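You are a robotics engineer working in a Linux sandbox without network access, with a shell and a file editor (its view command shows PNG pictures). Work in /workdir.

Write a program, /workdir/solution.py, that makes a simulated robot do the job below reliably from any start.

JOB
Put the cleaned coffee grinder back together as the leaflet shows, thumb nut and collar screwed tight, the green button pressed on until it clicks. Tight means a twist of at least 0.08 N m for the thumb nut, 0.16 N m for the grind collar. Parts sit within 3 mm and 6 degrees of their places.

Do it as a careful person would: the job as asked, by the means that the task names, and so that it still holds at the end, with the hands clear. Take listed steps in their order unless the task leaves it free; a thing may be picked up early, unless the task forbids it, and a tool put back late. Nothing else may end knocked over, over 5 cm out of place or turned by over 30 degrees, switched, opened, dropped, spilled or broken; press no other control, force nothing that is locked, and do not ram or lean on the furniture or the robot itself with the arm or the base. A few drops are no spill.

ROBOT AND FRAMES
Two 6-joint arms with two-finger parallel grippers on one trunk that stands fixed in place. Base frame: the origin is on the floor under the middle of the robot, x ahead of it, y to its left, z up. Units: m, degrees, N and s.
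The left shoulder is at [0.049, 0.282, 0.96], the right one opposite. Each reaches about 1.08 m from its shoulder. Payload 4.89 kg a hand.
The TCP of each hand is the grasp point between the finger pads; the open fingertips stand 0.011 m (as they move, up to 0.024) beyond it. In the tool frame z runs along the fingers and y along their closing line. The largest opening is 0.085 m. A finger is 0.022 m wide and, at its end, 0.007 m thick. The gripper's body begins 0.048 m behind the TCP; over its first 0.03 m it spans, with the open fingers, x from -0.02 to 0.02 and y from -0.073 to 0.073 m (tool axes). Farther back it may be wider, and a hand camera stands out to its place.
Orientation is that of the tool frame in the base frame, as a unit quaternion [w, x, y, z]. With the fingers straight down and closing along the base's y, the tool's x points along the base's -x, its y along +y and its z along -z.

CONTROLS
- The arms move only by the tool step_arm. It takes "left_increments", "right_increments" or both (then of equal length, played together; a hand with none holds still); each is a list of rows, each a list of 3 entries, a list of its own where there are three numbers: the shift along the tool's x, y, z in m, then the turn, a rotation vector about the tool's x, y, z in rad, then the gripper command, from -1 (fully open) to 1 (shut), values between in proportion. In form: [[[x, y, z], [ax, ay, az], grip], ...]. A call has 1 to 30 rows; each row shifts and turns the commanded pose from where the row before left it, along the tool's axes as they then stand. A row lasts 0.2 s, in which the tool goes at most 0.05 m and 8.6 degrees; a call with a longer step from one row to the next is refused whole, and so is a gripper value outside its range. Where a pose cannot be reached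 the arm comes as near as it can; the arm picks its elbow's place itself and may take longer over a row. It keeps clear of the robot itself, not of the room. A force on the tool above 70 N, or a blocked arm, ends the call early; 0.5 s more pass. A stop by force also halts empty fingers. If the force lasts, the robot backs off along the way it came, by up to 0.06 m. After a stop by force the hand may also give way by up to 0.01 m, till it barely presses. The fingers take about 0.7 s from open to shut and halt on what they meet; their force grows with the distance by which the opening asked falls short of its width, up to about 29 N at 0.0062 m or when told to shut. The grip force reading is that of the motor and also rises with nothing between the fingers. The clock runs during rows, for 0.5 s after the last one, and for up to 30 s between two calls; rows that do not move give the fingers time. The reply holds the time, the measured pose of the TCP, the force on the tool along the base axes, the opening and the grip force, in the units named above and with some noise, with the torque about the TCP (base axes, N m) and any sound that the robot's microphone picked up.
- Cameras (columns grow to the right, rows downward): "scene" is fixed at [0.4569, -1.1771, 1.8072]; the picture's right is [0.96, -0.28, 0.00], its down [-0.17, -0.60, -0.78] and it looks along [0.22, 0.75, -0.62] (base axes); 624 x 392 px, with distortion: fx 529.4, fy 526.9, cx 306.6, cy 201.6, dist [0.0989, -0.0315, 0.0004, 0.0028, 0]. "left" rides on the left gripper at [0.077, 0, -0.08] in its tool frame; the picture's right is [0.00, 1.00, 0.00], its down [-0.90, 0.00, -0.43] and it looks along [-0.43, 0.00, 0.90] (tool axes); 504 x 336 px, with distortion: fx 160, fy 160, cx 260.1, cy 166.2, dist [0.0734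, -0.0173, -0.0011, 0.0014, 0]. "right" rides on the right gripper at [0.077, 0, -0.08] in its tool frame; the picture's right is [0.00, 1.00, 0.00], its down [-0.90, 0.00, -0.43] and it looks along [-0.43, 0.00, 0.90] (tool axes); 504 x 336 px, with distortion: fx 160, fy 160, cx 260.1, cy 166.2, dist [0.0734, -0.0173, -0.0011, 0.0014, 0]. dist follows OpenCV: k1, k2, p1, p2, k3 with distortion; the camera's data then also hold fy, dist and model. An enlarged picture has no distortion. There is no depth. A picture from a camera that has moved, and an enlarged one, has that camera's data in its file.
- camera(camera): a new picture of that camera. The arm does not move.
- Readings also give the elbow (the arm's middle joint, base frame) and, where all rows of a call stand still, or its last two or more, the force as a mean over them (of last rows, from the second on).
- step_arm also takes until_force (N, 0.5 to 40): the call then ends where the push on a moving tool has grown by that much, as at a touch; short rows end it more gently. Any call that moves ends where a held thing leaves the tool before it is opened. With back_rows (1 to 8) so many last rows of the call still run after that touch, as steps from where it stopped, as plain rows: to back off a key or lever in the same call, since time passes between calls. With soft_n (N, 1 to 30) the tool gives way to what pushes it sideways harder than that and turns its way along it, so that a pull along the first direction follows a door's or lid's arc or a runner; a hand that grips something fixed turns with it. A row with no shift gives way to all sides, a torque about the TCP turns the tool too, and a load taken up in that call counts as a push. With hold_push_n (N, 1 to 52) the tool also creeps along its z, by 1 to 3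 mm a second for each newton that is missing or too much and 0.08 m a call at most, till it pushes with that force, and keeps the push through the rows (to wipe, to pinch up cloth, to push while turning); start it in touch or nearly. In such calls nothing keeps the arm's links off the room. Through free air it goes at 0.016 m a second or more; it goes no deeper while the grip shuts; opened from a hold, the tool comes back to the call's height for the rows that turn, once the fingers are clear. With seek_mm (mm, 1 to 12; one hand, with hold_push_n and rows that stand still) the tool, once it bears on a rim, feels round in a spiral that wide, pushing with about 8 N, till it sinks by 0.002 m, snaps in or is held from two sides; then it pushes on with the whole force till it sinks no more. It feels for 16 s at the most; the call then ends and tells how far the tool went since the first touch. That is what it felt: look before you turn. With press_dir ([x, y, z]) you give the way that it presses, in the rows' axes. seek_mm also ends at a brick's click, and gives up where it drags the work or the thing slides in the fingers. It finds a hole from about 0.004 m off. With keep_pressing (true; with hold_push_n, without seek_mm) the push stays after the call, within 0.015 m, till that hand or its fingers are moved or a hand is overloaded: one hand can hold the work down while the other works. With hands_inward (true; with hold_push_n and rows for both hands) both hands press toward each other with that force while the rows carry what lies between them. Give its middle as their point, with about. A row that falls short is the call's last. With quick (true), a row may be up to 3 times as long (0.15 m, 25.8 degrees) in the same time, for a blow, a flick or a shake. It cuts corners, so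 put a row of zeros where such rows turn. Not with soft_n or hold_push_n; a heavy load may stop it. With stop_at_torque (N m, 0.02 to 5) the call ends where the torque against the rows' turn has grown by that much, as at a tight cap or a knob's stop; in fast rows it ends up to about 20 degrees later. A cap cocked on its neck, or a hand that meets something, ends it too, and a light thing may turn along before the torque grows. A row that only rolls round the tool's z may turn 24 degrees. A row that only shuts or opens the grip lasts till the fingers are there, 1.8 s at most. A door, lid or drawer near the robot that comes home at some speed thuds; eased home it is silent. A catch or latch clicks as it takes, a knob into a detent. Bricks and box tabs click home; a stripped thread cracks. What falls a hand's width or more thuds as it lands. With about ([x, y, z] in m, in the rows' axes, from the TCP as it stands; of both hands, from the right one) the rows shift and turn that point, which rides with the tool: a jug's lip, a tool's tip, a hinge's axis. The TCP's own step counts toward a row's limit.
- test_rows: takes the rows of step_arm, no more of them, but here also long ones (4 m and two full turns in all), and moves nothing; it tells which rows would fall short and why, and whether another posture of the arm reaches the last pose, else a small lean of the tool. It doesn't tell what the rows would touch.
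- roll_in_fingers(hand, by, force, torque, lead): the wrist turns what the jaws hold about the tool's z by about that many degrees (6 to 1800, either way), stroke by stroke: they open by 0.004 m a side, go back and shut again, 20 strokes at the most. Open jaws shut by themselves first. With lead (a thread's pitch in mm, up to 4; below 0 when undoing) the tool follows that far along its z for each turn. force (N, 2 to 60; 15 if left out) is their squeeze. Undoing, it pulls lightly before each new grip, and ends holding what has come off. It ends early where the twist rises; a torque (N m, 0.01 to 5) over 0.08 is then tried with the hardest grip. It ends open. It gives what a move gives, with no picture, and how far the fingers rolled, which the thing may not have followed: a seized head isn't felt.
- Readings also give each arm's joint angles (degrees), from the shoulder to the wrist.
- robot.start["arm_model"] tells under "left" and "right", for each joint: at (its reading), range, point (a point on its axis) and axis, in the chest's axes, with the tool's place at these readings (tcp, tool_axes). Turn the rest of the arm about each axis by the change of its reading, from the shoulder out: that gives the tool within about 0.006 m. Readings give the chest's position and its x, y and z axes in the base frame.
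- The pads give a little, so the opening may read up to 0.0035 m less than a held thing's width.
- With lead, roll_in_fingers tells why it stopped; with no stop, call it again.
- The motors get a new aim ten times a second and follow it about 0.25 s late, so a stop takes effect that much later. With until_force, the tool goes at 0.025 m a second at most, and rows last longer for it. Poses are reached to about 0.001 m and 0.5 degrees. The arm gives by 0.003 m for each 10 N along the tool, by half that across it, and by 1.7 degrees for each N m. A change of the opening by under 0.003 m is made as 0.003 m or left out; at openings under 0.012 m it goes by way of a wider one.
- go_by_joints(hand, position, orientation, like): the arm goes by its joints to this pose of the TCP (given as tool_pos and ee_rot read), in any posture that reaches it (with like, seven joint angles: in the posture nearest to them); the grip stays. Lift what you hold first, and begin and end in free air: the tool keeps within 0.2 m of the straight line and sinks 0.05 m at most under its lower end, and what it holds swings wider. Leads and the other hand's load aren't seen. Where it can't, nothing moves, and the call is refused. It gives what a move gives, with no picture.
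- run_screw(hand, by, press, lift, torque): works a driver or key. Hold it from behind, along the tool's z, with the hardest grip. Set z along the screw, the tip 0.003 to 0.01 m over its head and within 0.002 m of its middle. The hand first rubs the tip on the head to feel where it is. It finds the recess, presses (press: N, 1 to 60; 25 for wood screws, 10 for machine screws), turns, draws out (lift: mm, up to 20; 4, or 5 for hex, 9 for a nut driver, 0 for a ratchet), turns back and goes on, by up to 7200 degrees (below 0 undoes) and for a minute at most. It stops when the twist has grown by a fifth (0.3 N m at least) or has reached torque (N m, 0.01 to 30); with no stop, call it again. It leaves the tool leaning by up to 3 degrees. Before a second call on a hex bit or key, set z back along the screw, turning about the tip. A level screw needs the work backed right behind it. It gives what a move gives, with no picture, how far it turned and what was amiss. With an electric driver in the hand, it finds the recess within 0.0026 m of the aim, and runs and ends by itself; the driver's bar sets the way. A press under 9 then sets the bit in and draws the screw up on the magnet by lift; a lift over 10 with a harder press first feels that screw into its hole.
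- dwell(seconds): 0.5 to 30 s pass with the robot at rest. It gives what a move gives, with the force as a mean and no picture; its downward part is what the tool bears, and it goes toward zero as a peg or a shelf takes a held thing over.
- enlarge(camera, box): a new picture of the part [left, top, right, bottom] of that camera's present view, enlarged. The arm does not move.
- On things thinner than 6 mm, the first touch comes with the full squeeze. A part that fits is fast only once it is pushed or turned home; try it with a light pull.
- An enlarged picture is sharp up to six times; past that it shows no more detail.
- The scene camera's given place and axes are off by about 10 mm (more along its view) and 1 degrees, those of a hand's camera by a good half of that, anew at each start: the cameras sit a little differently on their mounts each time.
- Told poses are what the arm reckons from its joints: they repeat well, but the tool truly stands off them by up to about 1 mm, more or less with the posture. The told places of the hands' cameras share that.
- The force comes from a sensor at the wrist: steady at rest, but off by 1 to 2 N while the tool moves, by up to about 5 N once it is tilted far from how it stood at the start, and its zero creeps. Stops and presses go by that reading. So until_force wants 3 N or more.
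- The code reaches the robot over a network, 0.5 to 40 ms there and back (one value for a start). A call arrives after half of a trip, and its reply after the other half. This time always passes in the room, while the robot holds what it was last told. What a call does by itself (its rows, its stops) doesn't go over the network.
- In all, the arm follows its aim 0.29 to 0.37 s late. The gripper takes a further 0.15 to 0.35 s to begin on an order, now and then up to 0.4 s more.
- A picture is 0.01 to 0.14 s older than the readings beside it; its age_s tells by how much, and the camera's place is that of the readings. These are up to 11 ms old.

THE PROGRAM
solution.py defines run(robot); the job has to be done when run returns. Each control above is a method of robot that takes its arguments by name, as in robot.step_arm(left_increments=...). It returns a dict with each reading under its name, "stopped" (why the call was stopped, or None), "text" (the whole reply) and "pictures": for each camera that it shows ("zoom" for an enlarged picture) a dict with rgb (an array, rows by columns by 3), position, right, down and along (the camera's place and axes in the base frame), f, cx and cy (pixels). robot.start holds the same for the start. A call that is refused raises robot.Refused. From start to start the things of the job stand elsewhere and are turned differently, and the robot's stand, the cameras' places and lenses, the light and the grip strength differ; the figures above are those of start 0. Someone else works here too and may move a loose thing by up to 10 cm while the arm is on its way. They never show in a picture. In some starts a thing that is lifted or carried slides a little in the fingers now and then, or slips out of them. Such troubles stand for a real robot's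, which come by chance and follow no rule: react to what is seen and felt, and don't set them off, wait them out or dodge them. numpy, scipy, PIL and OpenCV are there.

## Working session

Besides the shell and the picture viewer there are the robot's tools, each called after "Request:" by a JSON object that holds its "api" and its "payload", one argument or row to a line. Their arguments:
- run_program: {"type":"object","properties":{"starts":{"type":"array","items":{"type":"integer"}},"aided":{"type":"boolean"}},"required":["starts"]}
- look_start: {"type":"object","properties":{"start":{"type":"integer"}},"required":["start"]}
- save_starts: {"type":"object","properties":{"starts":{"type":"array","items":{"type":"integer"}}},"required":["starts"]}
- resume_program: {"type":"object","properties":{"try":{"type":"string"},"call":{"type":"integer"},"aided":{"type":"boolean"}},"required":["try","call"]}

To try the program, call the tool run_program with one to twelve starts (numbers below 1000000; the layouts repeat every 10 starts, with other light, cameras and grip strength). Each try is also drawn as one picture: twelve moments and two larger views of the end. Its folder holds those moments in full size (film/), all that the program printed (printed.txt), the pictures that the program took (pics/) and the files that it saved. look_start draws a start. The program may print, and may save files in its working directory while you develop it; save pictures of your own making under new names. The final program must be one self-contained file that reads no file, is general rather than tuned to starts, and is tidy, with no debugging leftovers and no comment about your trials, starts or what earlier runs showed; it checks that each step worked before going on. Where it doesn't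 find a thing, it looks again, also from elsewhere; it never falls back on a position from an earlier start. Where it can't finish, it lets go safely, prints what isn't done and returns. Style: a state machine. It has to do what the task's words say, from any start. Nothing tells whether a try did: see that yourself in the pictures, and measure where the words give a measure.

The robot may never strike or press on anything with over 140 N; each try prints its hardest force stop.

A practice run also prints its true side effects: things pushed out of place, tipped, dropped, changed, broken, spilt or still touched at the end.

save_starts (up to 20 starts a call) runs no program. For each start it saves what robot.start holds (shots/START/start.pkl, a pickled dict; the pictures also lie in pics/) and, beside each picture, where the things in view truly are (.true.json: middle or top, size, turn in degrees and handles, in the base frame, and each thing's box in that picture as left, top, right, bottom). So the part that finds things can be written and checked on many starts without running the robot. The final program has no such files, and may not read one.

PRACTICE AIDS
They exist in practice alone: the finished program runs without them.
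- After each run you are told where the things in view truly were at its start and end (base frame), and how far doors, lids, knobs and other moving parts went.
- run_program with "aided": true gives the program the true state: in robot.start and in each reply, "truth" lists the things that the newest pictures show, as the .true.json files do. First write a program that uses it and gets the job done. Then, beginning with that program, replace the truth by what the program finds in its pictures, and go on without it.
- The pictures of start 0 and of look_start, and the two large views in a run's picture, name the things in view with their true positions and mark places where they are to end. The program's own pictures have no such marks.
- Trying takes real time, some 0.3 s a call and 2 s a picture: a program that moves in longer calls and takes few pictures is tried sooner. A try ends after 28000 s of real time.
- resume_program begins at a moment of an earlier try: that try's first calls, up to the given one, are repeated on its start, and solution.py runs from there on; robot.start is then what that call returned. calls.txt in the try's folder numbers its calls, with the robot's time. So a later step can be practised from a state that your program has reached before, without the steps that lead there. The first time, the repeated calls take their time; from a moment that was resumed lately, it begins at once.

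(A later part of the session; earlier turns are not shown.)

```bash
cd /workdir; cat src/10* src/20* src/25*
```

```text
"""Puts the coffee grinder together in the order of its leaflet.

The hand cameras are calibrated on the fingers, the counter is surveyed, and then a
state machine takes each part through: plan, approach, grasp, carry, align, seat, check.
Lengths are in metres, angles in degrees; tables of dimensions are in millimetres.
"""
import itertools
from collections import Counter
from dataclasses import dataclass, field, replace
from enum import Enum, auto

import cv2
import numpy as np
from scipy.optimize import least_squares
from scipy.spatial.transform import Rotation

MM = 1e-3
UP = np.array([0.0, 0.0, 1.0])
COUNTER_HEIGHT, COUNTER_DEPTH = 0.822, 0.423
FULL_OPENING = 0.085
SIGHTING_SCORE, FAIR_FIT, CLEAR_FIT, GOOD_FIT = 0.15, 0.45, 0.6, 0.86
TRAVEL_STEP, TURN_STEP = 0.04, 7.5
LEANS = (0, -10, 10, -20, 20, -30, 30, -40, 40)
SPINS = np.arange(0, 360, TURN_STEP)
ARM_GIVE, MODEL_ERROR = 0.15 * MM, 0.3 * MM


# ---------------------------------------------------------------- geometry

def unit(v):
    return v / np.maximum(np.linalg.norm(v, axis=-1, keepdims=True), 1e-12)


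def wrap(angle, period=360.0):
    return (angle + period / 2) % period - period / 2


def heading(v):
    return np.degrees(np.arctan2(v[..., 1], v[..., 0]))


def turn(axis, angle):
    """Rotation matrix, or a stack of them, about a coordinate axis."""
    vector = np.radians(np.asarray(angle, float))[..., None] * np.eye(3)["xyz".index(axis)]
    return Rotation.from_rotvec(vector).as_matrix()


def tool_axes(yaw, lean):
    """Fingers down, tipped by `lean` about their level closing line to point towards `yaw`."""
    return turn("z", yaw) @ turn("y", -np.asarray(lean, float)) @ np.diag([-1.0, 1.0, -1.0])


@dataclass
class Frame:
    p: np.ndarray = field(default_factory=lambda: np.zeros(3))
    R: np.ndarray = field(default_factory=lambda: np.eye(3))

    def __matmul__(self, other):
        return Frame(self.out(other.p), self.R @ other.R)

    def out(self, points):
        return np.asarray(points) @ self.R.T + self.p

    def into(self, points):
        return (np.asarray(points) - self.p) @ self.R

    def inverse(self):
        return Frame(-self.p @ self.R, self.R.T)

    def shifted(self, by):
        return Frame(self.p + by, self.R)

    def swung(self, centre, angle):
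        """Turned about the vertical through a point."""
        return Frame(centre, turn("z", angle)) @ Frame(-centre) @ self

    def nudged(self, change):
        """Shifted by change[:3] (mm) and turned by change[3:] (degrees), in the outer axes."""
        spin = Rotation.from_rotvec(np.radians(change[3:])).as_matrix()
        return Frame(self.p + change[:3] * MM, spin @ self.R)

    @property
    def yaw(self):
        return float(heading(self.R[:, 0]))

    @property
    def tilt(self):
        return float(np.degrees(np.arccos(np.clip(self.R[2, 2], -1, 1))))


CAMERA_MOUNT = Frame(np.array([0.077, 0.0, -0.08]), turn("y", -25.47) @ turn("z", 90))


def grid(*axes):
    return np.stack(np.meshgrid(*axes, indexing="ij"), -1).reshape(-1, len(axes))


def span(half, step):
    count = int(round(half / step))
    return np.arange(-count, count + 1) * step


def fingertip_reach(opening):
    """How far the fingertips stand beyond the TCP: the fingers swing on a link."""
    link = 0.05715
    return 0.024 - link + np.sqrt(link ** 2 - (opening / 2 - 0.0058) ** 2)


class Kinematics:
    """Closed-form reach test for one arm in its elbow-up posture."""

    def __init__(self, model, chest):
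        point, axis = np.array(model["point"]), np.array(model["axis"])
        self.base = point[0] + chest
        self.sideways = (point - point[0]) @ axis[1]
        in_plane = point - np.outer(self.sideways, axis[1])
        self.upper, self.fore = np.linalg.norm(in_plane[[3, 4]] - in_plane[[1, 3]], axis=1)
        self.wrist, self.hand = np.abs(axis[5:] @ (model["tcp"] - point[5]))

    def solve(self, p, R):
        """For stacks of tool poses: spare reach, pan, roll and the wrist's and elbow's places."""
        z = R[:, :, 2]
        centre = p - self.hand * z
        flat = np.linalg.norm((centre - self.base)[:, :2], axis=1)
        pan = heading(centre - self.base) - np.degrees(np.arcsin(np.clip(self.sideways[6] / flat, -1, 1)))
        ahead, left = turn("z", pan)[:, :, 0], turn("z", pan)[:, :, 1]
        link = unit(np.cross(z, left))
        knuckle = centre - self.wrist * link
        out, rise = ((knuckle - self.base) * ahead).sum(1), knuckle[:, 2] - self.base[2]
        stretch = np.hypot(out, rise)
        bend = (self.upper ** 2 + stretch ** 2 - self.fore ** 2) / (2 * self.upper * stretch)
        slope = np.arctan2(rise, out) + np.arccos(np.clip(bend, -1, 1))
        elbow = self.base + self.upper * (np.cos(slope)[:, None] * ahead + np.sin(slope)[:, None] * UP)
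        forearm_end = knuckle + (self.sideways[4] - self.sideways[5]) * left
        roll = np.degrees(np.arctan2(-(R[:, :, 1] * link).sum(1), -(R[:, :, 0] * link).sum(1)))
        spare = np.minimum(self.upper + self.fore - stretch, stretch - 0.25)
        return spare, pan, roll, (centre, knuckle, forearm_end, elbow)


# ---------------------------------------------------------------- shapes

@dataclass
class Solid:
    """A union of boxes (x0, x1, y0, y1, z0, z1, corner radius) and tubes (r0, r1, z0, z1), in mm."""
    frame: Frame
    boxes: tuple = ()
    tubes: tuple = ()
    margin: float = 0.0

    @property
    def size(self):
        return 1.8 * MM * max(np.abs(piece).max() for piece in (*self.boxes, *self.tubes))

    def distance(self, points):
        x, y, z = np.moveaxis(self.frame.into(points) / MM, -1, 0)
        radius = np.hypot(x, y)
        sections = [(np.maximum(radius - r1, r0 - radius if r0 else -r1), z0, z1) for r0, r1, z0, z1 in self.tubes]
        for x0, x1, y0, y1, z0, z1, corner in self.boxes:
            flat = corner_distance(np.maximum(x0 - x, x - x1) + corner, np.maximum(y0 - y, y - y1) + corner)
            sections.append((flat - corner, z0, z1))
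        gaps = [corner_distance(flat, np.maximum(z0 - z, z - z1)) for flat, z0, z1 in sections]
        return MM * np.min(gaps, 0) - self.margin


def corner_distance(a, b):
    return np.hypot(np.maximum(a, 0), np.maximum(b, 0)) + np.minimum(np.maximum(a, b), 0)


def hand_solid(tool, opening):
    """The fingers and the palm, as far as they can hide something from the hand's camera."""
    half, tip = opening / MM / 2, fingertip_reach(opening) / MM
    boxes = [(-20, 20, -45, 45, -100, -48, 0)]
    for depth, y0, y1, z0, z1 in ((11, half, half + 7, tip - 38, tip), (8, half + 6, half + 14, tip - 40, tip - 6),
                                  (20, half, max(half + 32, 65), -90, tip - 38)):
        boxes += [(-depth, depth, y0, y1, z0, z1, 0), (-depth, depth, -y1, -y0, z0, z1, 0)]
    return Solid(tool, boxes)


def hidden(points, eye, solids, margin=1 * MM):
    """Which points lie behind one of the solids, seen from the eye."""
    steps = np.geomspace(0.04, 0.9, 36)[:, None]
    along = points[..., None, :] + (eye - points)[..., None, :] * steps
    blocked = np.zeros(points.shape[:-1], bool)
    for solid in solids:
        blocked |= solid.distance(along).min(-1) < margin
    return blocked


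# An edge sample is a row: point, tangent, outward direction, radius of its rounding and
# contrast (how the inner side looks against the outer one, as weights for red, green and blue).
POINT, TANGENT, OUTWARD, FILLET, CONTRAST = slice(0, 3), slice(3, 6), slice(6, 9), 9, slice(10, 13)
BRIGHT, DARK, GREY, GREEN, ANY = (-0.6, -0.6, -0.6), (0.6, 0.6, 0.6), (1, 0, -1.3), (1, -1.2, 0.2), (0, 0, 0)


def edge_rows(points, tangent, outward, fillet, contrast):
    rows = np.empty((len(points), 13))
    rows[:, POINT], rows[:, TANGENT], rows[:, OUTWARD] = points * MM, tangent, outward
    rows[:, FILLET], rows[:, CONTRAST] = fillet * MM, contrast
    return rows


def line(a, b, outward, contrast, count=8, fillet=0.0):
    a, b = np.array(a, float), np.array(b, float)
    return edge_rows(np.linspace(a, b, count + 2)[1:-1], unit(b - a), outward, fillet, contrast)


def radial(angle):
    angle = np.radians(angle)
    return np.stack([np.cos(angle), np.sin(angle), 0 * angle], -1)


def arc(radius, height, start, end, contrast, fillet=0.0, step=5.0, centre=(0, 0)):
    angles = np.arange(start + step / 2, end, step)
    points = radial(angles) * radius + [*centre, height]
    return edge_rows(points, radial(angles + 90), radial(angles), fillet, contrast)


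@dataclass(frozen=True)
class Body:
    """A convex body of revolution: its contrast and its profile (radius, height in mm) from the foot up."""
    contrast: tuple
    profile: tuple

    @property
    def faces(self):
        """The normals (outward, upward) of its foot, its flanks and its top, and their distances from the origin."""
        corners = np.array(self.profile, float)
        normals = np.vstack([(0, -1), unit(np.diff(corners, axis=0)[:, ::-1] * (1, -1)), (0, 1)])
        return normals, (normals * np.vstack([corners[0], corners])).sum(1)

    def contains(self, points):
        normals, levels = self.faces
        section = np.stack([np.hypot(points[..., 0], points[..., 1]), points[..., 2]], -1) / MM
        return (section @ normals.T < levels + 0.5).all(-1)

    def outline(self, eye, without):
        """Its outline as the eye sees it, except on the given circles."""
        (normals, levels), near, away, height = self.faces, heading(eye), np.hypot(*eye[:2]) / MM, eye[2] / MM
        cosines = (levels - normals[:, 1] * height) / np.maximum(normals[:, 0] * away, 1e-6)
        halves = np.degrees(np.arccos(np.clip(cosines, -1, 1)))
        rows = []
        for side, (i, (radius, z)) in itertools.product((-1, 1), enumerate(self.profile)):
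            rim = arc(radius, z, *sorted(near + side * halves[i:i + 2]), self.contrast)
            rim[:, OUTWARD] = rim[:, OUTWARD] * normals[i:i + 2, 0].sum() + UP * normals[i:i + 2, 1].sum()
            rows.append(rim[:0] if (radius, z) in without else rim)
            if 0 < halves[i] < 180:
                plane = np.array([radial(near + side * halves[i]), UP])
                a, b = self.profile[i - 1:i + 1] @ plane
                length = np.linalg.norm(np.cross(b - a, unit(eye / MM - a)))
                rows.append(line(a, b, normals[i] @ plane, self.contrast, int(10 * length / radius)))
        return np.vstack(rows)


def pad_edges(opening):
    """Edges of both finger pads in the tool frame: a grey side face and a black gripping face."""
    half, tip = opening / MM / 2, fingertip_reach(opening) / MM
    heel, rows = tip - 37.4, []
    for side in (-1, 1):
        face, inner, outer = side * half, side * (half + 1.46), side * (half + 6.57)
        rows += [line((11, inner, heel), (11, inner, tip - 4), (0, -side, 0), BRIGHT, 14),
                 line((11, outer, heel), (11, outer, tip - 12), (0, side, 0), BRIGHT, 12),
                 line((11, inner, heel), (11, outer, heel), (0, 0, -1), ANY, 5),
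                 line((9.66, inner, tip - 1.34), (9.66, outer, tip - 1.34), UP, ANY, 5),
                 line((-11, face, heel), (-11, face, tip - 4), (-1, 0, 0), DARK, 14),
                 line((-8, face, tip), (8, face, tip), UP, DARK, 10)]
    return np.vstack(rows)


# ---------------------------------------------------------------- the grinder and its parts

@dataclass(frozen=True)
class Grip:
    """A way to hold a part, in mm."""
    width: float        # what the fingers close on
    height: float       # that of the fingers' lowest corner
    offset: float = 0   # from the part's axis to the wall that is pinched
    release: float = 0  # how far over its seat the fingers have to let the part go
    squash: float = 0   # by how much a soft part gives
    cost: float = 0

    @property
    def wide(self):
        return min(FULL_OPENING, (self.width + self.squash + 16) * MM)

    @property
    def slack(self):
        return (self.width + self.squash + 9) * MM


@dataclass(frozen=True)
class Part:
    """A round part. Its frame lies in the middle of its foot; all sizes are in mm."""
    name: str
    tubes: tuple
    faces: tuple = ()       # circles seen from above: radius, height, contrast
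    bodies: tuple = ()      # what makes up its outline
    colours: tuple = ()     # colour, radius, height and half the arc's angle about the near side
    seat: tuple = (0, 0, 0)  # its place in the grinder's frame
    entry: float = 0        # how far over its seat it first meets the grinder
    grips: tuple = ()
    proud: float = 0        # how far over its seat it stands until it is pressed or screwed home
    pitch: float = 0        # of its thread, if it is screwed on
    torque: float = 0       # the twist (N m) at which it counts as tight
    bears: bool = False     # whether later parts are centred on it

    @property
    def radius(self):
        return max(tube[1] for tube in self.tubes) * MM

    @property
    def height(self):
        return max(tube[3] for tube in self.tubes) * MM

    def solid(self, frame):
        return Solid(frame, tubes=self.tubes)

    def edges(self, eye):
        rows = [arc(radius, height, 0, 360, contrast) for radius, height, contrast in self.faces]
        for body in self.bodies:
            outline = body.outline(eye, [face[:2] for face in self.faces])
            for other in self.bodies:
                if other is not body and other.contrast == body.contrast:
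                    points = outline[:, None, POINT]
                    outline = outline[~other.contains(points + unit(eye - points) * span(0.06, 2 * MM)[:, None]).any(1)]
            rows.append(outline)
        return np.vstack(rows)


def drum(contrast, radius, foot, top, rounding=0.0):
    shoulder = ((radius - 0.3 * rounding, top - 0.3 * rounding), (radius - rounding, top)) if rounding else ()
    return Body(contrast, ((radius, foot), (radius, top - rounding), *shoulder))


FINGERTIPS = Grip(0, 0)
BUTTON = Part(
    "green button", tubes=((0, 11, 0, 15),), bodies=(drum(GREEN, 11, 0, 15, 2.5),),
    colours=(("green", 7, 15, 180), ("not green", 19, 8, 180)),
    seat=(121.5, 52, 14), entry=8, grips=(Grip(22, 2.5),), proud=1)
CUP = Part(
    "grounds cup", tubes=((26, 28, 0, 70), (0, 28, 0, 2)), faces=((26.3, 70, DARK), (27.8, 70, BRIGHT)),
    bodies=(drum(ANY, 27.8, 1, 70),),
    colours=(("grey", 20, 70, 180), ("black", 23, 70, 180), ("not black", 31, 70, 70), ("wood", 35, 0, 60)),
    seat=(86, 0, 14), entry=6,
    grips=(Grip(55, 42), Grip(55, 55, cost=0.7), Grip(6, 50, 25, cost=2), Grip(6, 50, -25, cost=2)))
PADDLE = Part(
    "paddle wheel", tubes=((4.3, 21, 0, 8), (4.3, 9, 0, 12)), faces=((4.28, 12, DARK), (9, 12, BRIGHT)),
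    bodies=(drum(ANY, 21, 0, 3.5),),
    colours=(("white", 15, 4, 180), ("white", 6.6, 12, 180), ("wood", 28, 2, 180)),
    seat=(0, 0, 150), entry=40, grips=(Grip(41, 0.3, release=17), Grip(18, 8.5, release=2, cost=4)))
CONE = Part(
    "cone burr", tubes=((4.3, 13.5, 0, 8), (4.3, 11.5, 0, 18)), faces=((4.28, 18, DARK), (9, 18, ANY)),
    bodies=(Body(ANY, ((13.4, 0), (12.1, 9), (9, 18))),),
    colours=(("white", 6.6, 18, 180), ("wood", 18, 0, 100), ("wood", 24, 9, 180)),
    seat=(0, 0, 162), entry=28, grips=(Grip(26.5, 0.3, release=6),))
NUT = Part(
    "thumb nut", tubes=((3.3, 9.5, 0, 14),), faces=((3.2, 14, DARK), (9.5, 14, ANY)), bodies=(drum(ANY, 9.5, 0, 14),),
    colours=(("vivid", 6.5, 14, 180), ("not vivid", 18, 7, 180)),
    seat=(0, 0, 180), entry=10, grips=(Grip(19, 2),), proud=6, pitch=1, torque=0.08)
RING = Part(
    "ring burr", tubes=((15.4, 21.5, 0, 26), (15.4, 25, 0, 12)), faces=((15.4, 26, DARK), (19, 26, BRIGHT)),
    bodies=(drum(DARK, 21.3, 0, 26),),
    colours=(("white", 17.2, 26, 180), ("black", 21.5, 22, 50), ("not white", 9, 26, 180)),
    seat=(0, 0, 158), entry=36, grips=(Grip(42.5, 13),), bears=True)
GASKET = Part(
    "gasket", tubes=((16, 25, 0, 11),), faces=((15.85, 11, ANY), (24.85, 11, ANY)), bodies=(drum(ANY, 24.8, 0, 11),),
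    colours=(("orange", 20.5, 11, 180), ("not orange", 33, 5, 180)),
    seat=(0, 0, 179), entry=15, grips=(Grip(37, 0.3, release=7.5, squash=13),), bears=True)
COLLAR = Part(
    "grind collar", tubes=((26, 30, 0, 50),), faces=((26, 50, ANY),), bodies=(drum(ANY, 30, 0, 50),),
    colours=(("black", 26, 50, 180), ("black", 17, 50, 180), ("black", 5, 50, 180), ("black", 27, 15, 60),
             ("not black", 35, 0, 100), ("not black", 35, 50, -100)),
    seat=(0, 0, 150), entry=44, grips=(Grip(60, 26),), proud=4.5, pitch=2, torque=0.16, bears=True)
HOPPER = Part(
    "bean hopper", tubes=((52, 55, 42, 85), (41, 55, 33, 43), (31, 45, 23, 33), (22, 34, 13, 23), (19, 23, 0, 14)),
    faces=((55, 85, ANY), (52, 85, ANY), (22.1, 14, DARK)), bodies=(Body(ANY, ((23, 14), (55, 42), (55, 85))),),
    colours=(("black", 20.3, 14, 180), ("not black", 28, 20, 180), ("not black", 42, 34, 180), ("wood", 54, 60, 180)),
    seat=(0, 0, 190), entry=10, grips=(Grip(4, 62, 53), Grip(4, 62, -53)), bears=True)
GUARD = Part(
    "finger guard", tubes=((0, 18, 0, 22), (0, 25, 21, 26), (0, 16, 21, 30), (0, 6.5, 0, 55)),
    bodies=(drum(DARK, 18.4, 0, 7), drum(DARK, 21, 7, 10), Body(DARK, ((25, 22), (25, 24), (7, 33))),
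            drum(DARK, 6.8, 33, 55, 1.5)),
    colours=(("black", 21, 24, 180), ("black", 12, 27, 180), ("not black", 30, 24, -100), ("not black", 30, 0, 100)),
    seat=(0, 0, 197), entry=78, grips=(Grip(14, 33),))
LID = Part(
    "hopper lid", tubes=((0, 51, 0, 8), (0, 56, 8, 12), (0, 10.5, 0, 29)),
    bodies=(drum(DARK, 50.5, 0, 7), drum(DARK, 55.8, 7.5, 11.3, 1), drum(BRIGHT, 10.5, 27, 29, 1.5)),
    colours=(("black", 50, 11, 180), ("black", 35, 11, 180), ("white", 5, 29, 180), ("not black", 64, 8, 180)),
    seat=(0, 0, 268), entry=8, grips=(Grip(21, 14),))
LEAFLET_ORDER = (BUTTON, CUP, PADDLE, CONE, NUT, RING, GASKET, COLLAR, HOPPER, GUARD, LID)

# The grinder's frame lies on the counter under its shaft, with x towards its front.
GRINDER_BOXES = ((-60, 140, -70, 70, 0, 14, 3), (-55.5, 55.5, -55.5, 55.5, 0, 150, 10), (50, 76, -12, 12, 106, 127, 0),
                 (61, 107, 29.5, 33.5, 0, 20, 0), (61, 107, -33.5, -29.5, 0, 20, 0))
GRINDER_TUBES = ((22, 25.7, 150, 166), (0, 4, 150, 190))
CHAMBER = Part("burr chamber", tubes=GRINDER_TUBES, grips=(Grip(51, 151.5),))


def rim_edges():
    """The chamber's rim: two arcs of seven straight pieces, with a slot on either side."""
    rows = []
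    for middle in (0, 180):
        corners = middle + np.linspace(-77.25, 77.25, 8)
        for a, b in zip(corners, corners[1:]):
            for radius, contrast in ((25.65, BRIGHT), (22.35, DARK)):
                rows.append(line(radial(a) * radius, radial(b) * radius, radial((a + b) / 2), contrast, 6))
        for a, side in ((corners[0], -90), (corners[-1], 90)):
            rows.append(line(radial(a) * 25.65, radial(a) * 22.35, radial(a + side), BRIGHT, 3))
    rows = np.vstack(rows)
    rows[:, POINT] += 166 * MM * UP
    return rows


def housing_edges(eye):
    """The black cap's outline on the far sides, and the red housing's borders on the near ones."""
    rows = []
    for side in (0, 90, 180, 270):
        out, along = radial(side), radial(side + 90)
        corner = ((out + along) * 34.3)[:2]
        for half, height, contrast, sign, limits in ((53.8, 148.7, DARK, -1, (50, 20)), (55.3, 142.3, GREY, 1, (72, 120)),
                                                     (55.3, 14, BRIGHT, 1, (72, 120))):
            if sign * (eye @ out / MM - limits[0]) > 0:
                middle = out * half + UP * height
                rows.append(line(middle - along * 34.3, middle + along * 34.3, out, contrast, 16))
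            if sign * (eye @ radial(side + 45) / MM - limits[1]) > 0:
                rows.append(arc(half - 34.3, height, side + 10, side + 80, contrast, step=10, centre=corner))
    return np.vstack(rows)


def pin_edges(eye):
    pin = np.array(BUTTON.seat, float)
    near = heading(eye - pin * MM)
    rows = [arc(2.8, 22, 0, 360, ANY, step=12, centre=pin[:2])]
    for out in radial(near + np.array([-88, 88])):
        rows.append(line(pin + 4 * out + 2 * UP, pin + 4 * out + 7 * UP, out, BRIGHT, 6))
    return np.vstack(rows)


def plate_edges(eye):
    """The base plate's outline, its rails and the button's pin, as far as the housing leaves them in sight."""
    rows = [pin_edges(eye)]
    for side in (-1, 1):
        for rail in (-31.5, 31.5):
            rows.append(line((62, rail + side * 1.9, 19.7), (106, rail + side * 1.9, 19.7), (0, side, 0), BRIGHT))
        rows.append(line((107, 30 * side, 19.7), (107, 33 * side, 19.7), (1, 0, 0), BRIGHT, 4))
    corners = np.array([(136, -66, 0), (136, 66, 0), (-56, 66, 0), (-56, -66, 0), (136, -66, 0)])
    for side, a, b in zip((0, 90, 180, 270), corners, corners[1:]):
        height = UP * (4 if (eye / MM - a) @ radial(side) > 4 else 10)
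        rows.append(line(a + height, b + height, radial(side), GREY, 24, fillet=4))
    rows = np.vstack(rows)
    return rows[~hidden(rows[:, POINT], eye, [Solid(Frame(), GRINDER_BOXES[1:3])], 3 * MM)]


def grinder_edges(eye):
    return np.vstack([rim_edges(), housing_edges(eye), plate_edges(eye)])


# The leaflet's frame lies in the middle of its lower edge, with x towards the reader.
LEAFLET_HALF_WIDTH, LEAFLET_LENGTH, LEAFLET_LEAN = 210, 300, 28


def leaflet_points(across, along):
    flat = grid([0], across, along) * MM
    return flat @ turn("y", -LEAFLET_LEAN).T


def leaflet_solid(frame):
    board = frame @ Frame(R=turn("y", -LEAFLET_LEAN))
    return Solid(board, ((-170, 0, -LEAFLET_HALF_WIDTH, LEAFLET_HALF_WIDTH, 0, LEAFLET_LENGTH, 0),), margin=8 * MM)
```

```bash
cd /workdir; cat src/40* src/50*
```

```text
# ---------------------------------------------------------------- planning

RELAY_COST, SLIDE_COST, HOPELESS = 4.0, 5.0, 20.0
SLIDE_HOVER, TOUCH_HOVER, CUP_SLIDE = 0.05, 0.03, 30
CROSSING_HEIGHT, OPEN_HEIGHT = 0.096, 1.19


def hand_spheres(opening):
    """Spheres (x, y, z, radius) in the tool frame: those of the fingertips and those of the rest."""
    half, tip = opening / MM / 2, fingertip_reach(opening) / MM
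    tips = [(x, half + 3.5, tip - z, 3.5) for x in (-8, 0, 8) for z in (3.2, 12, 23, 34)]
    tips += [(0, half + 7, tip - z, 6.5) for z in (13, 24)]
    links = np.vstack([np.linspace((7, half + 8, tip - 38, 7), (7, half + 26, tip - 51, 7), 3),
                       np.linspace((5, half + 26, tip - 51, 8), (5, 55 + half / 6, -64 - half / 1.85, 9), 4)[1:],
                       np.linspace((14, half + 7, tip - 44, 6), (14, 13, -77, 6), 4)])
    rest = np.vstack([links, links * (-1, 1, 1, 1), (0, 20, -70, 21), (0, 12, -100, 31), (-44, 8, -88, 15), (-44, 8, -104, 15)])
    middle = [(82, 0, -91, 21), (58, 0, -108, 14)] + [(0, 0, -z, 41) for z in (122, 160, 200)]
    mirror = np.array([1, -1, 1, 1])
    return np.vstack([tips, tips * mirror]) * MM, np.vstack([rest, rest * mirror, middle]) * MM


def stack(frames):
    return np.array([frame.p for frame in frames]), np.array([frame.R for frame in frames])


def tool_angles(frame):
    return Rotation.from_matrix(frame.R @ tool_axes(0, 0)).as_euler("ZYX", True)


def angle_change(a, b, about=0.0):
    """The change of the tool's angles between two frames, with the turn about the vertical nearest to `about`."""
    return wrap(tool_angles(b) - tool_angles(a) - (about, 0, 0)) + (about, 0, 0)


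def blend(a, b, rows, change):
    shares = np.arange(1, rows + 1) / rows
    turns = Rotation.from_euler("ZYX", tool_angles(a) + np.outer(shares, change), True).as_matrix() @ tool_axes(0, 0)
    return [Frame(a.p + (b.p - a.p) * share, R) for share, R in zip(shares, turns)]


@dataclass
class Load:
    """A part in the fingers, with its frame in the tool frame."""
    part: Part
    frame: Frame

    def solid(self, tool):
        return self.part.solid(tool @ self.frame)

    def edges(self, eye):
        rows, across = self.part.edges(eye), self.frame.R[1]
        squash = 0.9 * self.part.grips[0].squash * MM / (2 * self.part.radius)
        rows[:, POINT] -= np.outer(rows[:, POINT] @ across * squash, across)
        return rows

    def spheres(self):
        rings = [np.c_[radial(np.arange(0, 360, 30)) * (r1 - 2) + UP * z, np.full(12, 2)]
                 for _, r1, z0, z1 in self.part.tubes for z in (z0 + 2, z1 - 2)]
        spheres = np.vstack(rings) * MM
        return np.c_[self.frame.out(spheres[:, :3]), spheres[:, 3]]


def grasp_frame(grip, lean):
    """The tool frame in the frame of the part that it holds."""
    axes, tip = tool_axes(0, lean), fingertip_reach(grip.width * MM)
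    lead = 8.5 * np.sign(lean) if grip is FINGERTIPS else np.clip(0.4 * lean, -6, 6) * (not grip.offset)
    contact = axes @ (lead * MM, 0, tip)
    corner = axes @ (np.sign(lean) * 11 * MM, 0, tip)
    slant = 0.01 * np.tan(np.radians(lean)) * bool(grip.offset)
    return Frame(np.array([slant - contact[0], grip.offset * MM, grip.height * MM - corner[2]]), axes)


def grasps(part, leans):
    """The ways to hold a part that keep the rest of the hand off it: grip, lean and tool frame."""
    for grip, lean in itertools.product(part.grips, leans):
        grasp, spheres = grasp_frame(grip, lean), hand_spheres(grip.width * MM)[1]
        if (part.solid(grasp.inverse()).distance(spheres[:, :3]) > spheres[:, 3]).all():
            yield grip, lean, grasp


def spins(frame, angles):
    return [frame @ Frame(R=R) for R in turn("z", angles)]


@dataclass
class Station:
    """Where a part is taken or put: its frame there and its shifts on the way in, the last one first."""
    frame: Frame
    track: list
    taking: bool = False
    keyed: bool = False


@dataclass
class Room:
    """Where things stand, as far as it is known."""
    grinder: Frame = None
    leaflet: Frame = None
    wall: Frame = None
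    loose: dict = field(default_factory=dict)
    fitted: tuple = ()
    misses: Counter = field(default_factory=Counter)  # how often each grip has failed at each lean

    @property
    def counter(self):
        return self.grinder.p[2]

    @property
    def missing(self):
        return [part for part in LEAFLET_ORDER if part not in self.fitted and part not in self.loose]

    def seat(self, part):
        return self.grinder @ Frame(np.array(part.seat) * MM)

    def seat_station(self, part, grip):
        clear = max(part.entry + 12, part.height / MM - grip.height + 12)
        track = [(0, 0, grip.release), (0, 0, (grip.release + clear) / 2), (0, 0, clear)]
        if part is CUP:
            track += [(CUP_SLIDE, 0, 0), (CUP_SLIDE, 0, 18)]
        return Station(self.seat(part), np.array(track) @ self.grinder.R.T * MM, keyed=part is RING)

    def at_step(self, part):
        """The room as it will be when it is this part's turn."""
        before = LEAFLET_ORDER[:LEAFLET_ORDER.index(part)]
        return replace(self, fitted=before, loose={p: frame for p, frame in self.loose.items() if p not in before})

    def solids(self, without=None):
        solids = [Solid(self.grinder, GRINDER_BOXES, () if without is CHAMBER else GRINDER_TUBES)]
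        solids += [part.solid(self.seat(part)) for part in self.fitted if part is not without]
        solids += [Solid(frame, tubes=part.tubes, margin=4 * MM) for part, frame in self.loose.items() if part is not without]
        if self.leaflet:
            solids.append(leaflet_solid(self.leaflet))
        return solids

    def edges(self, eye):
        """The edges in sight of the grinder and of the part that bears the next one, in the grinder's frame."""
        seats = {part: Frame(np.array(part.seat) * MM) for part in self.fitted}
        groups = {None: grinder_edges(eye)}
        for part in [part for part in self.fitted if part.bears][-1:]:
            groups[part] = part.edges(seats[part].into(eye))
            groups[part][:, POINT] += seats[part].p
        return np.vstack([rows[~hidden(rows[:, POINT], eye, [p.solid(seats[p]) for p in seats if p is not owner])]
                          for owner, rows in groups.items()])

    def clearance(self, points, solids):
        gap = points[..., 2] - self.counter
        if self.wall:
            gap = np.minimum(gap, -self.wall.into(points)[..., 0] - 5 * MM)
        for solid in solids:
            near = np.linalg.norm(points - solid.frame.p, axis=-1) < solid.size + 0.1
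            gap[near] = np.minimum(gap[near], solid.distance(points[near]))
        return gap

    def inset(self, points):
        """How far points lie behind the counter's front edge."""
        return self.wall.into(points)[..., 0] + COUNTER_DEPTH

    def places(self, middle, depth, width):
        """A fine grid on the counter that spans so far to either side of a point."""
        return grid(middle[0] + span(depth, 2 * MM), middle[1] + span(width, 2 * MM), [self.counter])

    def free_spots(self, part):
        """Bare places on the counter, the roomy ones between the arms first."""
        spots = grid(np.arange(0.6, 0.92, 0.04), self.grinder.p[1] + span(0.4, 0.04), [self.counter])
        flat = np.min([solid.distance(spots) for solid in self.solids(part)], 0) - part.radius
        merit = np.minimum(flat, 0.07) - 0.1 * np.abs(spots[:, 1]) - 0.1 * spots[:, 0]
        return [Frame(spots[i]) for i in np.argsort(-merit) if flat[i] > 0.025 and self.inset(spots[i]) > 0.07]

    def can_slide_grinder(self, goal):
        rim = grid(np.linspace(-60, 140, 11), span(70, 17.5), [14]) * MM
        points = np.vstack([frame.out(rim) for frame in slide(self.grinder, goal, 6)])
        others = [solid.distance(points).min() for solid in self.solids()[1 + len(self.fitted):]]
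        return (min(others, default=1) > 0.012 and self.wall.into(points)[:, 0].max() < -0.02
                and self.inset(goal.out(rim)).min() > 0.02)


def slide(a, b, steps):
    return [Frame(a.p + (b.p - a.p) * share, turn("z", wrap(b.yaw - a.yaw) * share) @ a.R)
            for share in np.arange(1, steps + 1) / steps]


def loose_station(part, grip, frame, taking):
    clear = part.height - grip.height * MM + 0.025
    return Station(frame, np.outer([0 if taking else 3 * MM, clear / 2, clear], UP), taking)


class Planner:
    """Judges tool poses for one arm and finds ways between them."""

    def __init__(self, arm, room, without=None):
        self.kinematics, self.room, self.solids = arm.kinematics, room, room.solids(without)

    def costs(self, p, R, opening, load=None):
        """A cost for each tool pose: 0 with room and reach to spare, infinite where it cannot be taken."""
        spare, _, roll, (centre, knuckle, forearm_end, elbow) = self.kinematics.solve(p, R)
        cost = 3 * ramp(spare, 0.04, 0.008) ** 2 + ramp(np.abs(roll), 160, 173)
        cost[(spare < 0.008) | (np.abs(roll) > 173)] = np.inf
        alive = np.isfinite(cost)
        tips, rest = hand_spheres(opening)
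        groups = [(tips, -0.001, 0.0), (rest, 0.002, 0.014)] + ([(load.spheres(), 0.005, 0.015)] if load else [])
        groups = [(p[alive, None] + spheres[:, :3] @ R[alive].swapaxes(1, 2), spheres[:, 3], least, ample)
                  for spheres, least, ample in groups]
        arm = np.stack([centre, knuckle, *np.linspace(forearm_end, elbow, 6)], 1)[alive]
        for points, radii, least, ample in groups + [(arm, 0.06, 0.005, 0.03)]:
            gap = (self.room.clearance(points, self.solids) - radii).min(1)
            cost[alive] += np.where(gap < least, np.inf, 2 * ramp(gap, ample, least) ** 2)
        return cost

    def station_costs(self, station, grip, grasp):
        """For each spin of the part, the worst cost of the tool's poses along the station's track."""
        p, R = stack([frame @ grasp for frame in spins(station.frame, SPINS)])
        worst = np.zeros(len(p))
        for shift in station.track:
            alive = np.isfinite(worst)
            if alive.any():
                cost = self.costs(p[alive] + shift, R[alive], grip.wide if station.taking else grip.slack)
                worst[alive] = np.maximum(worst[alive], cost)
        return worst

    def vantage(self, hover, opening, load):
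        """A pose near the hovering one from which the camera sees the seat of the held part."""
        shifts = np.unique([radial(angle) * out + UP * rise for angle in range(0, 360, 45)
                            for out in (0, 0.02, 0.04, 0.07, 0.1) for rise in (0, 0.02, 0.05)], axis=0)
        poses = [hover.shifted(shift) for shift in shifts]
        points = self.room.seat(load.part).out(radial(np.arange(0, 360, 20)) * load.part.radius)
        covered = [hidden(points, pose.out(CAMERA_MOUNT.p), [hand_solid(pose, opening), load.solid(pose)]).mean()
                   for pose in poses]
        costs = self.costs(*stack(poses), opening, load) + 20 * np.linalg.norm(shifts, axis=1) + 6 * np.array(covered)
        return poses[costs.argmin()] if np.isfinite(costs.min()) else hover

    def yaw_change(self, a, b):
        """The turn about the vertical from one pose to another that the wrist's roll allows."""
        _, pan, roll, _ = self.kinematics.solve(*stack([a, b]))
        return np.diff(pan + roll)[0]

    def leg(self, a, b):
        """Frames one row apart from one pose to another."""
        change = angle_change(a, b, self.yaw_change(a, b))
        rows = int(max(np.linalg.norm(b.p - a.p) / TRAVEL_STEP, np.linalg.norm(change) / TURN_STEP)) + 1
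        return blend(a, b, rows, change)

    def way_out(self, start, opening, load):
        """The nearest pose over or behind the start that counts as free."""
        back = unit((self.kinematics.base - start.p) * (1, 1, 0))
        steps = sorted(itertools.product(np.arange(0, 0.09, 0.005), (0, 0.005, 0.015, 0.03)), key=lambda s: s[0] + 3 * s[1])
        poses = [start.shifted(rise * UP + draw * back) for rise, draw in steps]
        return poses[np.isfinite(self.costs(*stack(poses), opening, load)).argmax()]

    def retreat(self, start, opening, load):
        """Poses half a row apart that lead up and then back into the open, as far as the way is free."""
        back, slopes = unit((self.kinematics.base - start.p) * (1, 1, 0)), np.linspace(0, np.pi / 2, 7)
        steps = (np.outer(np.cos(slopes), UP) + np.outer(np.sin(slopes), back)) * TRAVEL_STEP / 2
        poses = [start]
        while poses[-1].p[2] < OPEN_HEIGHT or (self.kinematics.base - poses[-1].p) @ back > 0.45:
            options = [poses[-1].shifted(step) for step in steps]
            costs = self.costs(*stack(options), opening, load) + slopes * (0.3 if poses[-1].p[2] < OPEN_HEIGHT else -0.3)
            if not np.isfinite(costs.min()):
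                break
            poses.append(options[costs.argmin()])
        return poses

    def floor(self, opening, load):
        """The TCP's height from which the hand and its load pass over all loose parts."""
        return self.room.counter + CROSSING_HEIGHT + (np.hypot(*load.frame.p[::2]) if load else fingertip_reach(opening))

    def route(self, start, goal, opening, load):
        """The shortest free way, or None. It crosses over the tops of the loose parts if it can."""
        def length(pair):
            a, b = ups[pair[0]].p, downs[pair[1]].p
            low = max(self.floor(opening, load) - min(a[2], b[2]), 0) * (np.linalg.norm((a - b)[:2]) > 0.05)
            return sum(pair) * TRAVEL_STEP / 2 + np.linalg.norm(a - b) + 5 * low

        limit = min(self.costs(*stack([start, goal]), opening, load).max() + 1.5, 9)
        ups, downs = (self.retreat(end, opening, load) for end in (start, goal))
        for up, down in sorted(itertools.product(range(0, len(ups), 2), range(0, len(downs), 2)), key=length):
            across = self.leg(ups[up], downs[down])
            halfway = [Frame((a.p + b.p) / 2, b.R) for a, b in zip([ups[up], *across], across)]
            if self.costs(*stack(across + halfway), opening, load).max() <= limit:
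                return ups[2:up + 1:2] + across + downs[:down:2][::-1]
        return None


def awkwardness(grip, lean):
    return grip.cost + ((lean + 3) / 25) ** 2


@dataclass
class Move:
    """Which arm takes a part, how it holds it, and the spot where it sets it down if not on its seat."""
    cost: float
    arm: "Arm" = None
    grip: Grip = None
    grasp: Frame = None
    spot: Frame = None
    lean: float = 0


def cheapest(options):
    return min(options, key=lambda option: option.cost)


def direct_move(room, arms, part, source, spot=None):
    best = Move(np.inf)
    for (grip, lean, grasp), arm in itertools.product(grasps(part, LEANS), arms):
        if awkwardness(grip, lean) < best.cost:
            planner = Planner(arm, room, part)
            target = loose_station(part, grip, spot, False) if spot else room.seat_station(part, grip)
            take = planner.station_costs(loose_station(part, grip, source, True), grip, grasp)
            put = planner.station_costs(target, grip, grasp)
            swing = np.abs(wrap(source.yaw + SPINS[:, None] - target.frame.yaw - SPINS)) / 600
            if target.keyed:
                swing[(SPINS[:, None] - SPINS) % 180 != 0] = np.inf
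            cost = take + (put + swing).min(1) + awkwardness(grip, lean) + room.misses[grip, lean]
            spun = Frame(R=turn("z", SPINS[cost.argmin()])) @ grasp
            best = cheapest([best, Move(cost.min(), arm, grip, spun, spot, lean)])
    return best


def plan_move(room, arms, part):
    """The best move to the part's seat, or to a spot on the counter from which the seat is easier to reach."""
    best = direct_move(room, arms, part, room.loose[part])
    for spot in room.free_spots(part)[:12:2] if best.cost > RELAY_COST else ():
        first = direct_move(room, arms, part, room.loose[part], spot)
        first.cost += RELAY_COST + direct_move(room, arms, part, spot).cost
        best = cheapest([best, first])
    return best


def hardship(room, arms, part, taking):
    """The cost of the easiest way to take a part, or to seat it."""
    best, room = HOPELESS, room.at_step(part)
    for (grip, lean, grasp), arm in itertools.product(grasps(part, LEANS), arms):
        if awkwardness(grip, lean) < best - 0.2:
            station = loose_station(part, grip, room.loose[part], True) if taking else room.seat_station(part, grip)
            best = min(best, awkwardness(grip, lean) + Planner(arm, room, part).station_costs(station, grip, grasp).min())
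    return best


def plan_press(room, arms, part):
    """An arm, rather the first, and its tool frame with the shut fingertips on top of the part."""
    best, station = (np.inf, None, None), Station(room.seat(part).shifted(part.height * UP), np.outer([0, TOUCH_HOVER], UP))
    for lean, arm in itertools.product(LEANS, arms):
        grasp = grasp_frame(FINGERTIPS, lean)
        cost = Planner(arm, room, part).station_costs(station, FINGERTIPS, grasp)
        cost += awkwardness(FINGERTIPS, lean) + 0.5 * arms.index(arm)
        if cost.min() < best[0]:
            best = cost.min(), arm, spins(station.frame, SPINS)[cost.argmin()] @ grasp
    return best[1:]


def plan_slide(room, arms):
    """A move of the grinder by its chamber that is worth its while, where the hands have too little room."""
    steps = [(part, True) for part in room.loose]
    steps += [(part, False) for part in (BUTTON, CUP, GUARD, LID) if part not in room.fitted]
    costs = {step: hardship(room, arms, *step) for step in steps}
    steps.sort(key=lambda step: -costs[step])
    best = Move(sum(costs.values()) - SLIDE_COST)
    if costs[steps[0]] < SLIDE_COST:
        return best
    middle, shifts = room.grinder.out((0.02, 0, 0)), radial(np.arange(0, 360, 45))
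    for angle, shift in itertools.product((0, -22, 22, -45, 45), np.vstack([0 * UP, 0.035 * shifts, 0.07 * shifts])):
        goal = room.grinder.swung(middle, angle).shifted(shift)
        cost = (angle / 25) ** 2 + (np.linalg.norm(shift) / 0.04) ** 2 if room.can_slide_grinder(goal) else np.inf
        for step in steps:
            if cost < best.cost:
                cost += hardship(replace(room, grinder=goal), arms, *step)
        for (grip, lean, grasp), arm, spin in itertools.product(grasps(CHAMBER, LEANS), arms, (-90, 90)):
            if cost + awkwardness(grip, lean) / 2 < best.cost:
                grasp = Frame(R=turn("z", spin)) @ grasp
                worst = max(Planner(arm, replace(room, grinder=frame), CHAMBER).costs(
                    *stack([frame @ grasp, (frame @ grasp).shifted(SLIDE_HOVER * UP)]), grip.wide).max()
                    for frame in (room.grinder, goal))
                best = cheapest([best, Move(cost + (awkwardness(grip, lean) + worst) / 2, arm, grip, grasp, goal)])
    return best


def plan_stroke(room, arms, part):
    """An arm, rather the first, and its tool frames, a row apart, for a long clockwise stroke round a screwed part."""
    best, station = (np.inf, None, None), Station(room.seat(part).shifted(1.5 * MM * UP), np.outer([0, 0.035], UP))
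    for (grip, lean, grasp), arm in itertools.product(grasps(part, LEANS), arms):
        costs = Planner(arm, room, part).station_costs(station, grip, grasp)
        for rows in (24, 18, 14, 10, 6):
            windows = (np.arange(len(SPINS))[:, None] - np.arange(rows + 1)) % len(SPINS)
            cost = costs[windows].max(1) + awkwardness(grip, lean) + 30 / rows + 0.5 * arms.index(arm)
            if cost.min() < best[0]:
                best = cost.min(), arm, [frame @ grasp for frame in spins(station.frame, SPINS[windows[cost.argmin()]])]
    return best[1:]


# ---------------------------------------------------------------- an arm with its hand and camera

class Arm:
    def __init__(self, robot, side):
        self.robot, self.side = robot, side
        self.outward = 1 if side == "left" else -1
        self.reply = robot.start
        self.kinematics = Kinematics(robot.start["arm_model"][side], np.array(robot.start["chest position"]))
        self.lens = robot.start["pictures"][side]
        self.mount = CAMERA_MOUNT
        self.grip = -1.0
        self.sounds = ""

    def read(self, name):
        return np.array(self.reply[f"{self.side}_{name}"], float)

    @property
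    def pose(self):
        return Frame(self.read("tool_pos"), Rotation.from_quat(np.roll(self.read("ee_rot"), -1)).as_matrix())

    @property
    def opening(self):
        return float(self.read("grip_width"))

    @property
    def force(self):
        return self.read("mean force" if f"{self.side}_mean force" in self.reply else "wrist_force")

    @property
    def holding(self):
        return self.opening > 1.5 * MM and self.read("grasp_force") > 0.8

    def step(self, rows, **options):
        """Plays the rows. Returns why they were stopped, if they were."""
        for first in range(0, len(rows), 30):
            self.reply = self.robot.step_arm(**{f"{self.side}_increments": rows[first:first + 30]}, **options)
            self.sounds += str(self.reply.get("heard", ""))
            if self.reply["stopped"]:
                return self.reply["stopped"]
        return None

    def follow(self, frames, rest=0, **options):
        """Takes the tool through the frames, one a row, then rests some rows."""
        poses = [self.pose, *frames]
        poses += poses[-1:] * rest
        return self.step([[a.into(b.p).tolist(), Rotation.from_matrix(a.R.T @ b.R).as_rotvec().round(9).tolist(), self.grip]
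                          for a, b in zip(poses, poses[1:])], **options)

    def go(self, goal, step=0.02, start=None, **options):
        """Goes to a pose in a straight line; with a start, along the line from there."""
        start = start or self.pose
        change = angle_change(start, goal)
        rows = int(max(np.linalg.norm(goal.p - start.p) / step, np.linalg.norm(change) / TURN_STEP)) + 1
        return self.follow(blend(start, goal, rows, change), **options)

    def shift(self, by, step=0.02, **options):
        return self.go(self.pose.shifted(by), step, **options)

    def bear_on(self, way, force, frames=(), rest=5, **options):
        """Follows the frames while the tool presses the given way."""
        return self.follow(frames, rest, hold_push_n=force, press_dir=(way @ self.pose.R).tolist(), **options)

    def twist(self, centre):
        """The torque on the tool about the vertical through a point."""
        return (self.read("wrist_torque") + np.cross(self.pose.p - centre, self.force))[2]

    def steady_twist(self, centre):
        values = []
        for _ in range(3):
            self.follow([], rest=2)
            values.append(self.twist(centre))
        return np.mean(values)

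    def set_fingers(self, *openings):
        """Drives the fingers to each of the openings in turn."""
        grips = np.clip(1 - 2 * np.array(openings) / FULL_OPENING, -1, 1).tolist()
        self.grip = grips[-1]
        self.step([[[0.0] * 3, [0.0] * 3, grip] for grip in grips + [self.grip] * 2])

    def zoom(self, point, radius):
        """An enlarged picture of a ball round the point."""
        lens = View(self.lens, self.pose @ self.mount)
        half = lens.size / 2 * np.clip(2 * radius * lens.pixels_per_metre(point) / lens.size[1], 1 / 6, 1)
        middle = np.clip(lens.project(point), half, lens.size - half)
        box = np.clip(np.r_[middle - half, middle + half], 0, np.tile(lens.size, 2))
        return self.robot.enlarge(camera=self.side, box=box.tolist())["pictures"]["zoom"]

    def look(self, point=None, radius=None, blockers=()):
        """A view from the hand's camera: the whole of it, or enlarged round a point."""
        picture = self.zoom(point, radius) if radius else self.robot.camera(camera=self.side)["pictures"][self.side]
        tool = Frame(self.pose.p, told_camera(picture).R @ CAMERA_MOUNT.R.T)
        return View(picture, tool @ self.mount, [hand_solid(tool, self.opening), *blockers])

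    def look_in_hand(self, point, radius):
        """An enlarged view round a point, both in the tool frame."""
        return View(self.zoom(self.pose.out(point), radius), self.mount, [hand_solid(Frame(), self.opening)])

    def calibrate(self):
        """Measures how the camera sits on the open hand. Returns whether that worked."""
        pictures = [self.zoom(self.pose.out([0, side * 0.046, -0.01]), 0.027) for side in (-1, 1)]
        self.mount, quality = calibrate_on_fingers(pictures, CAMERA_MOUNT, self.opening)
        return quality > 0.7
```

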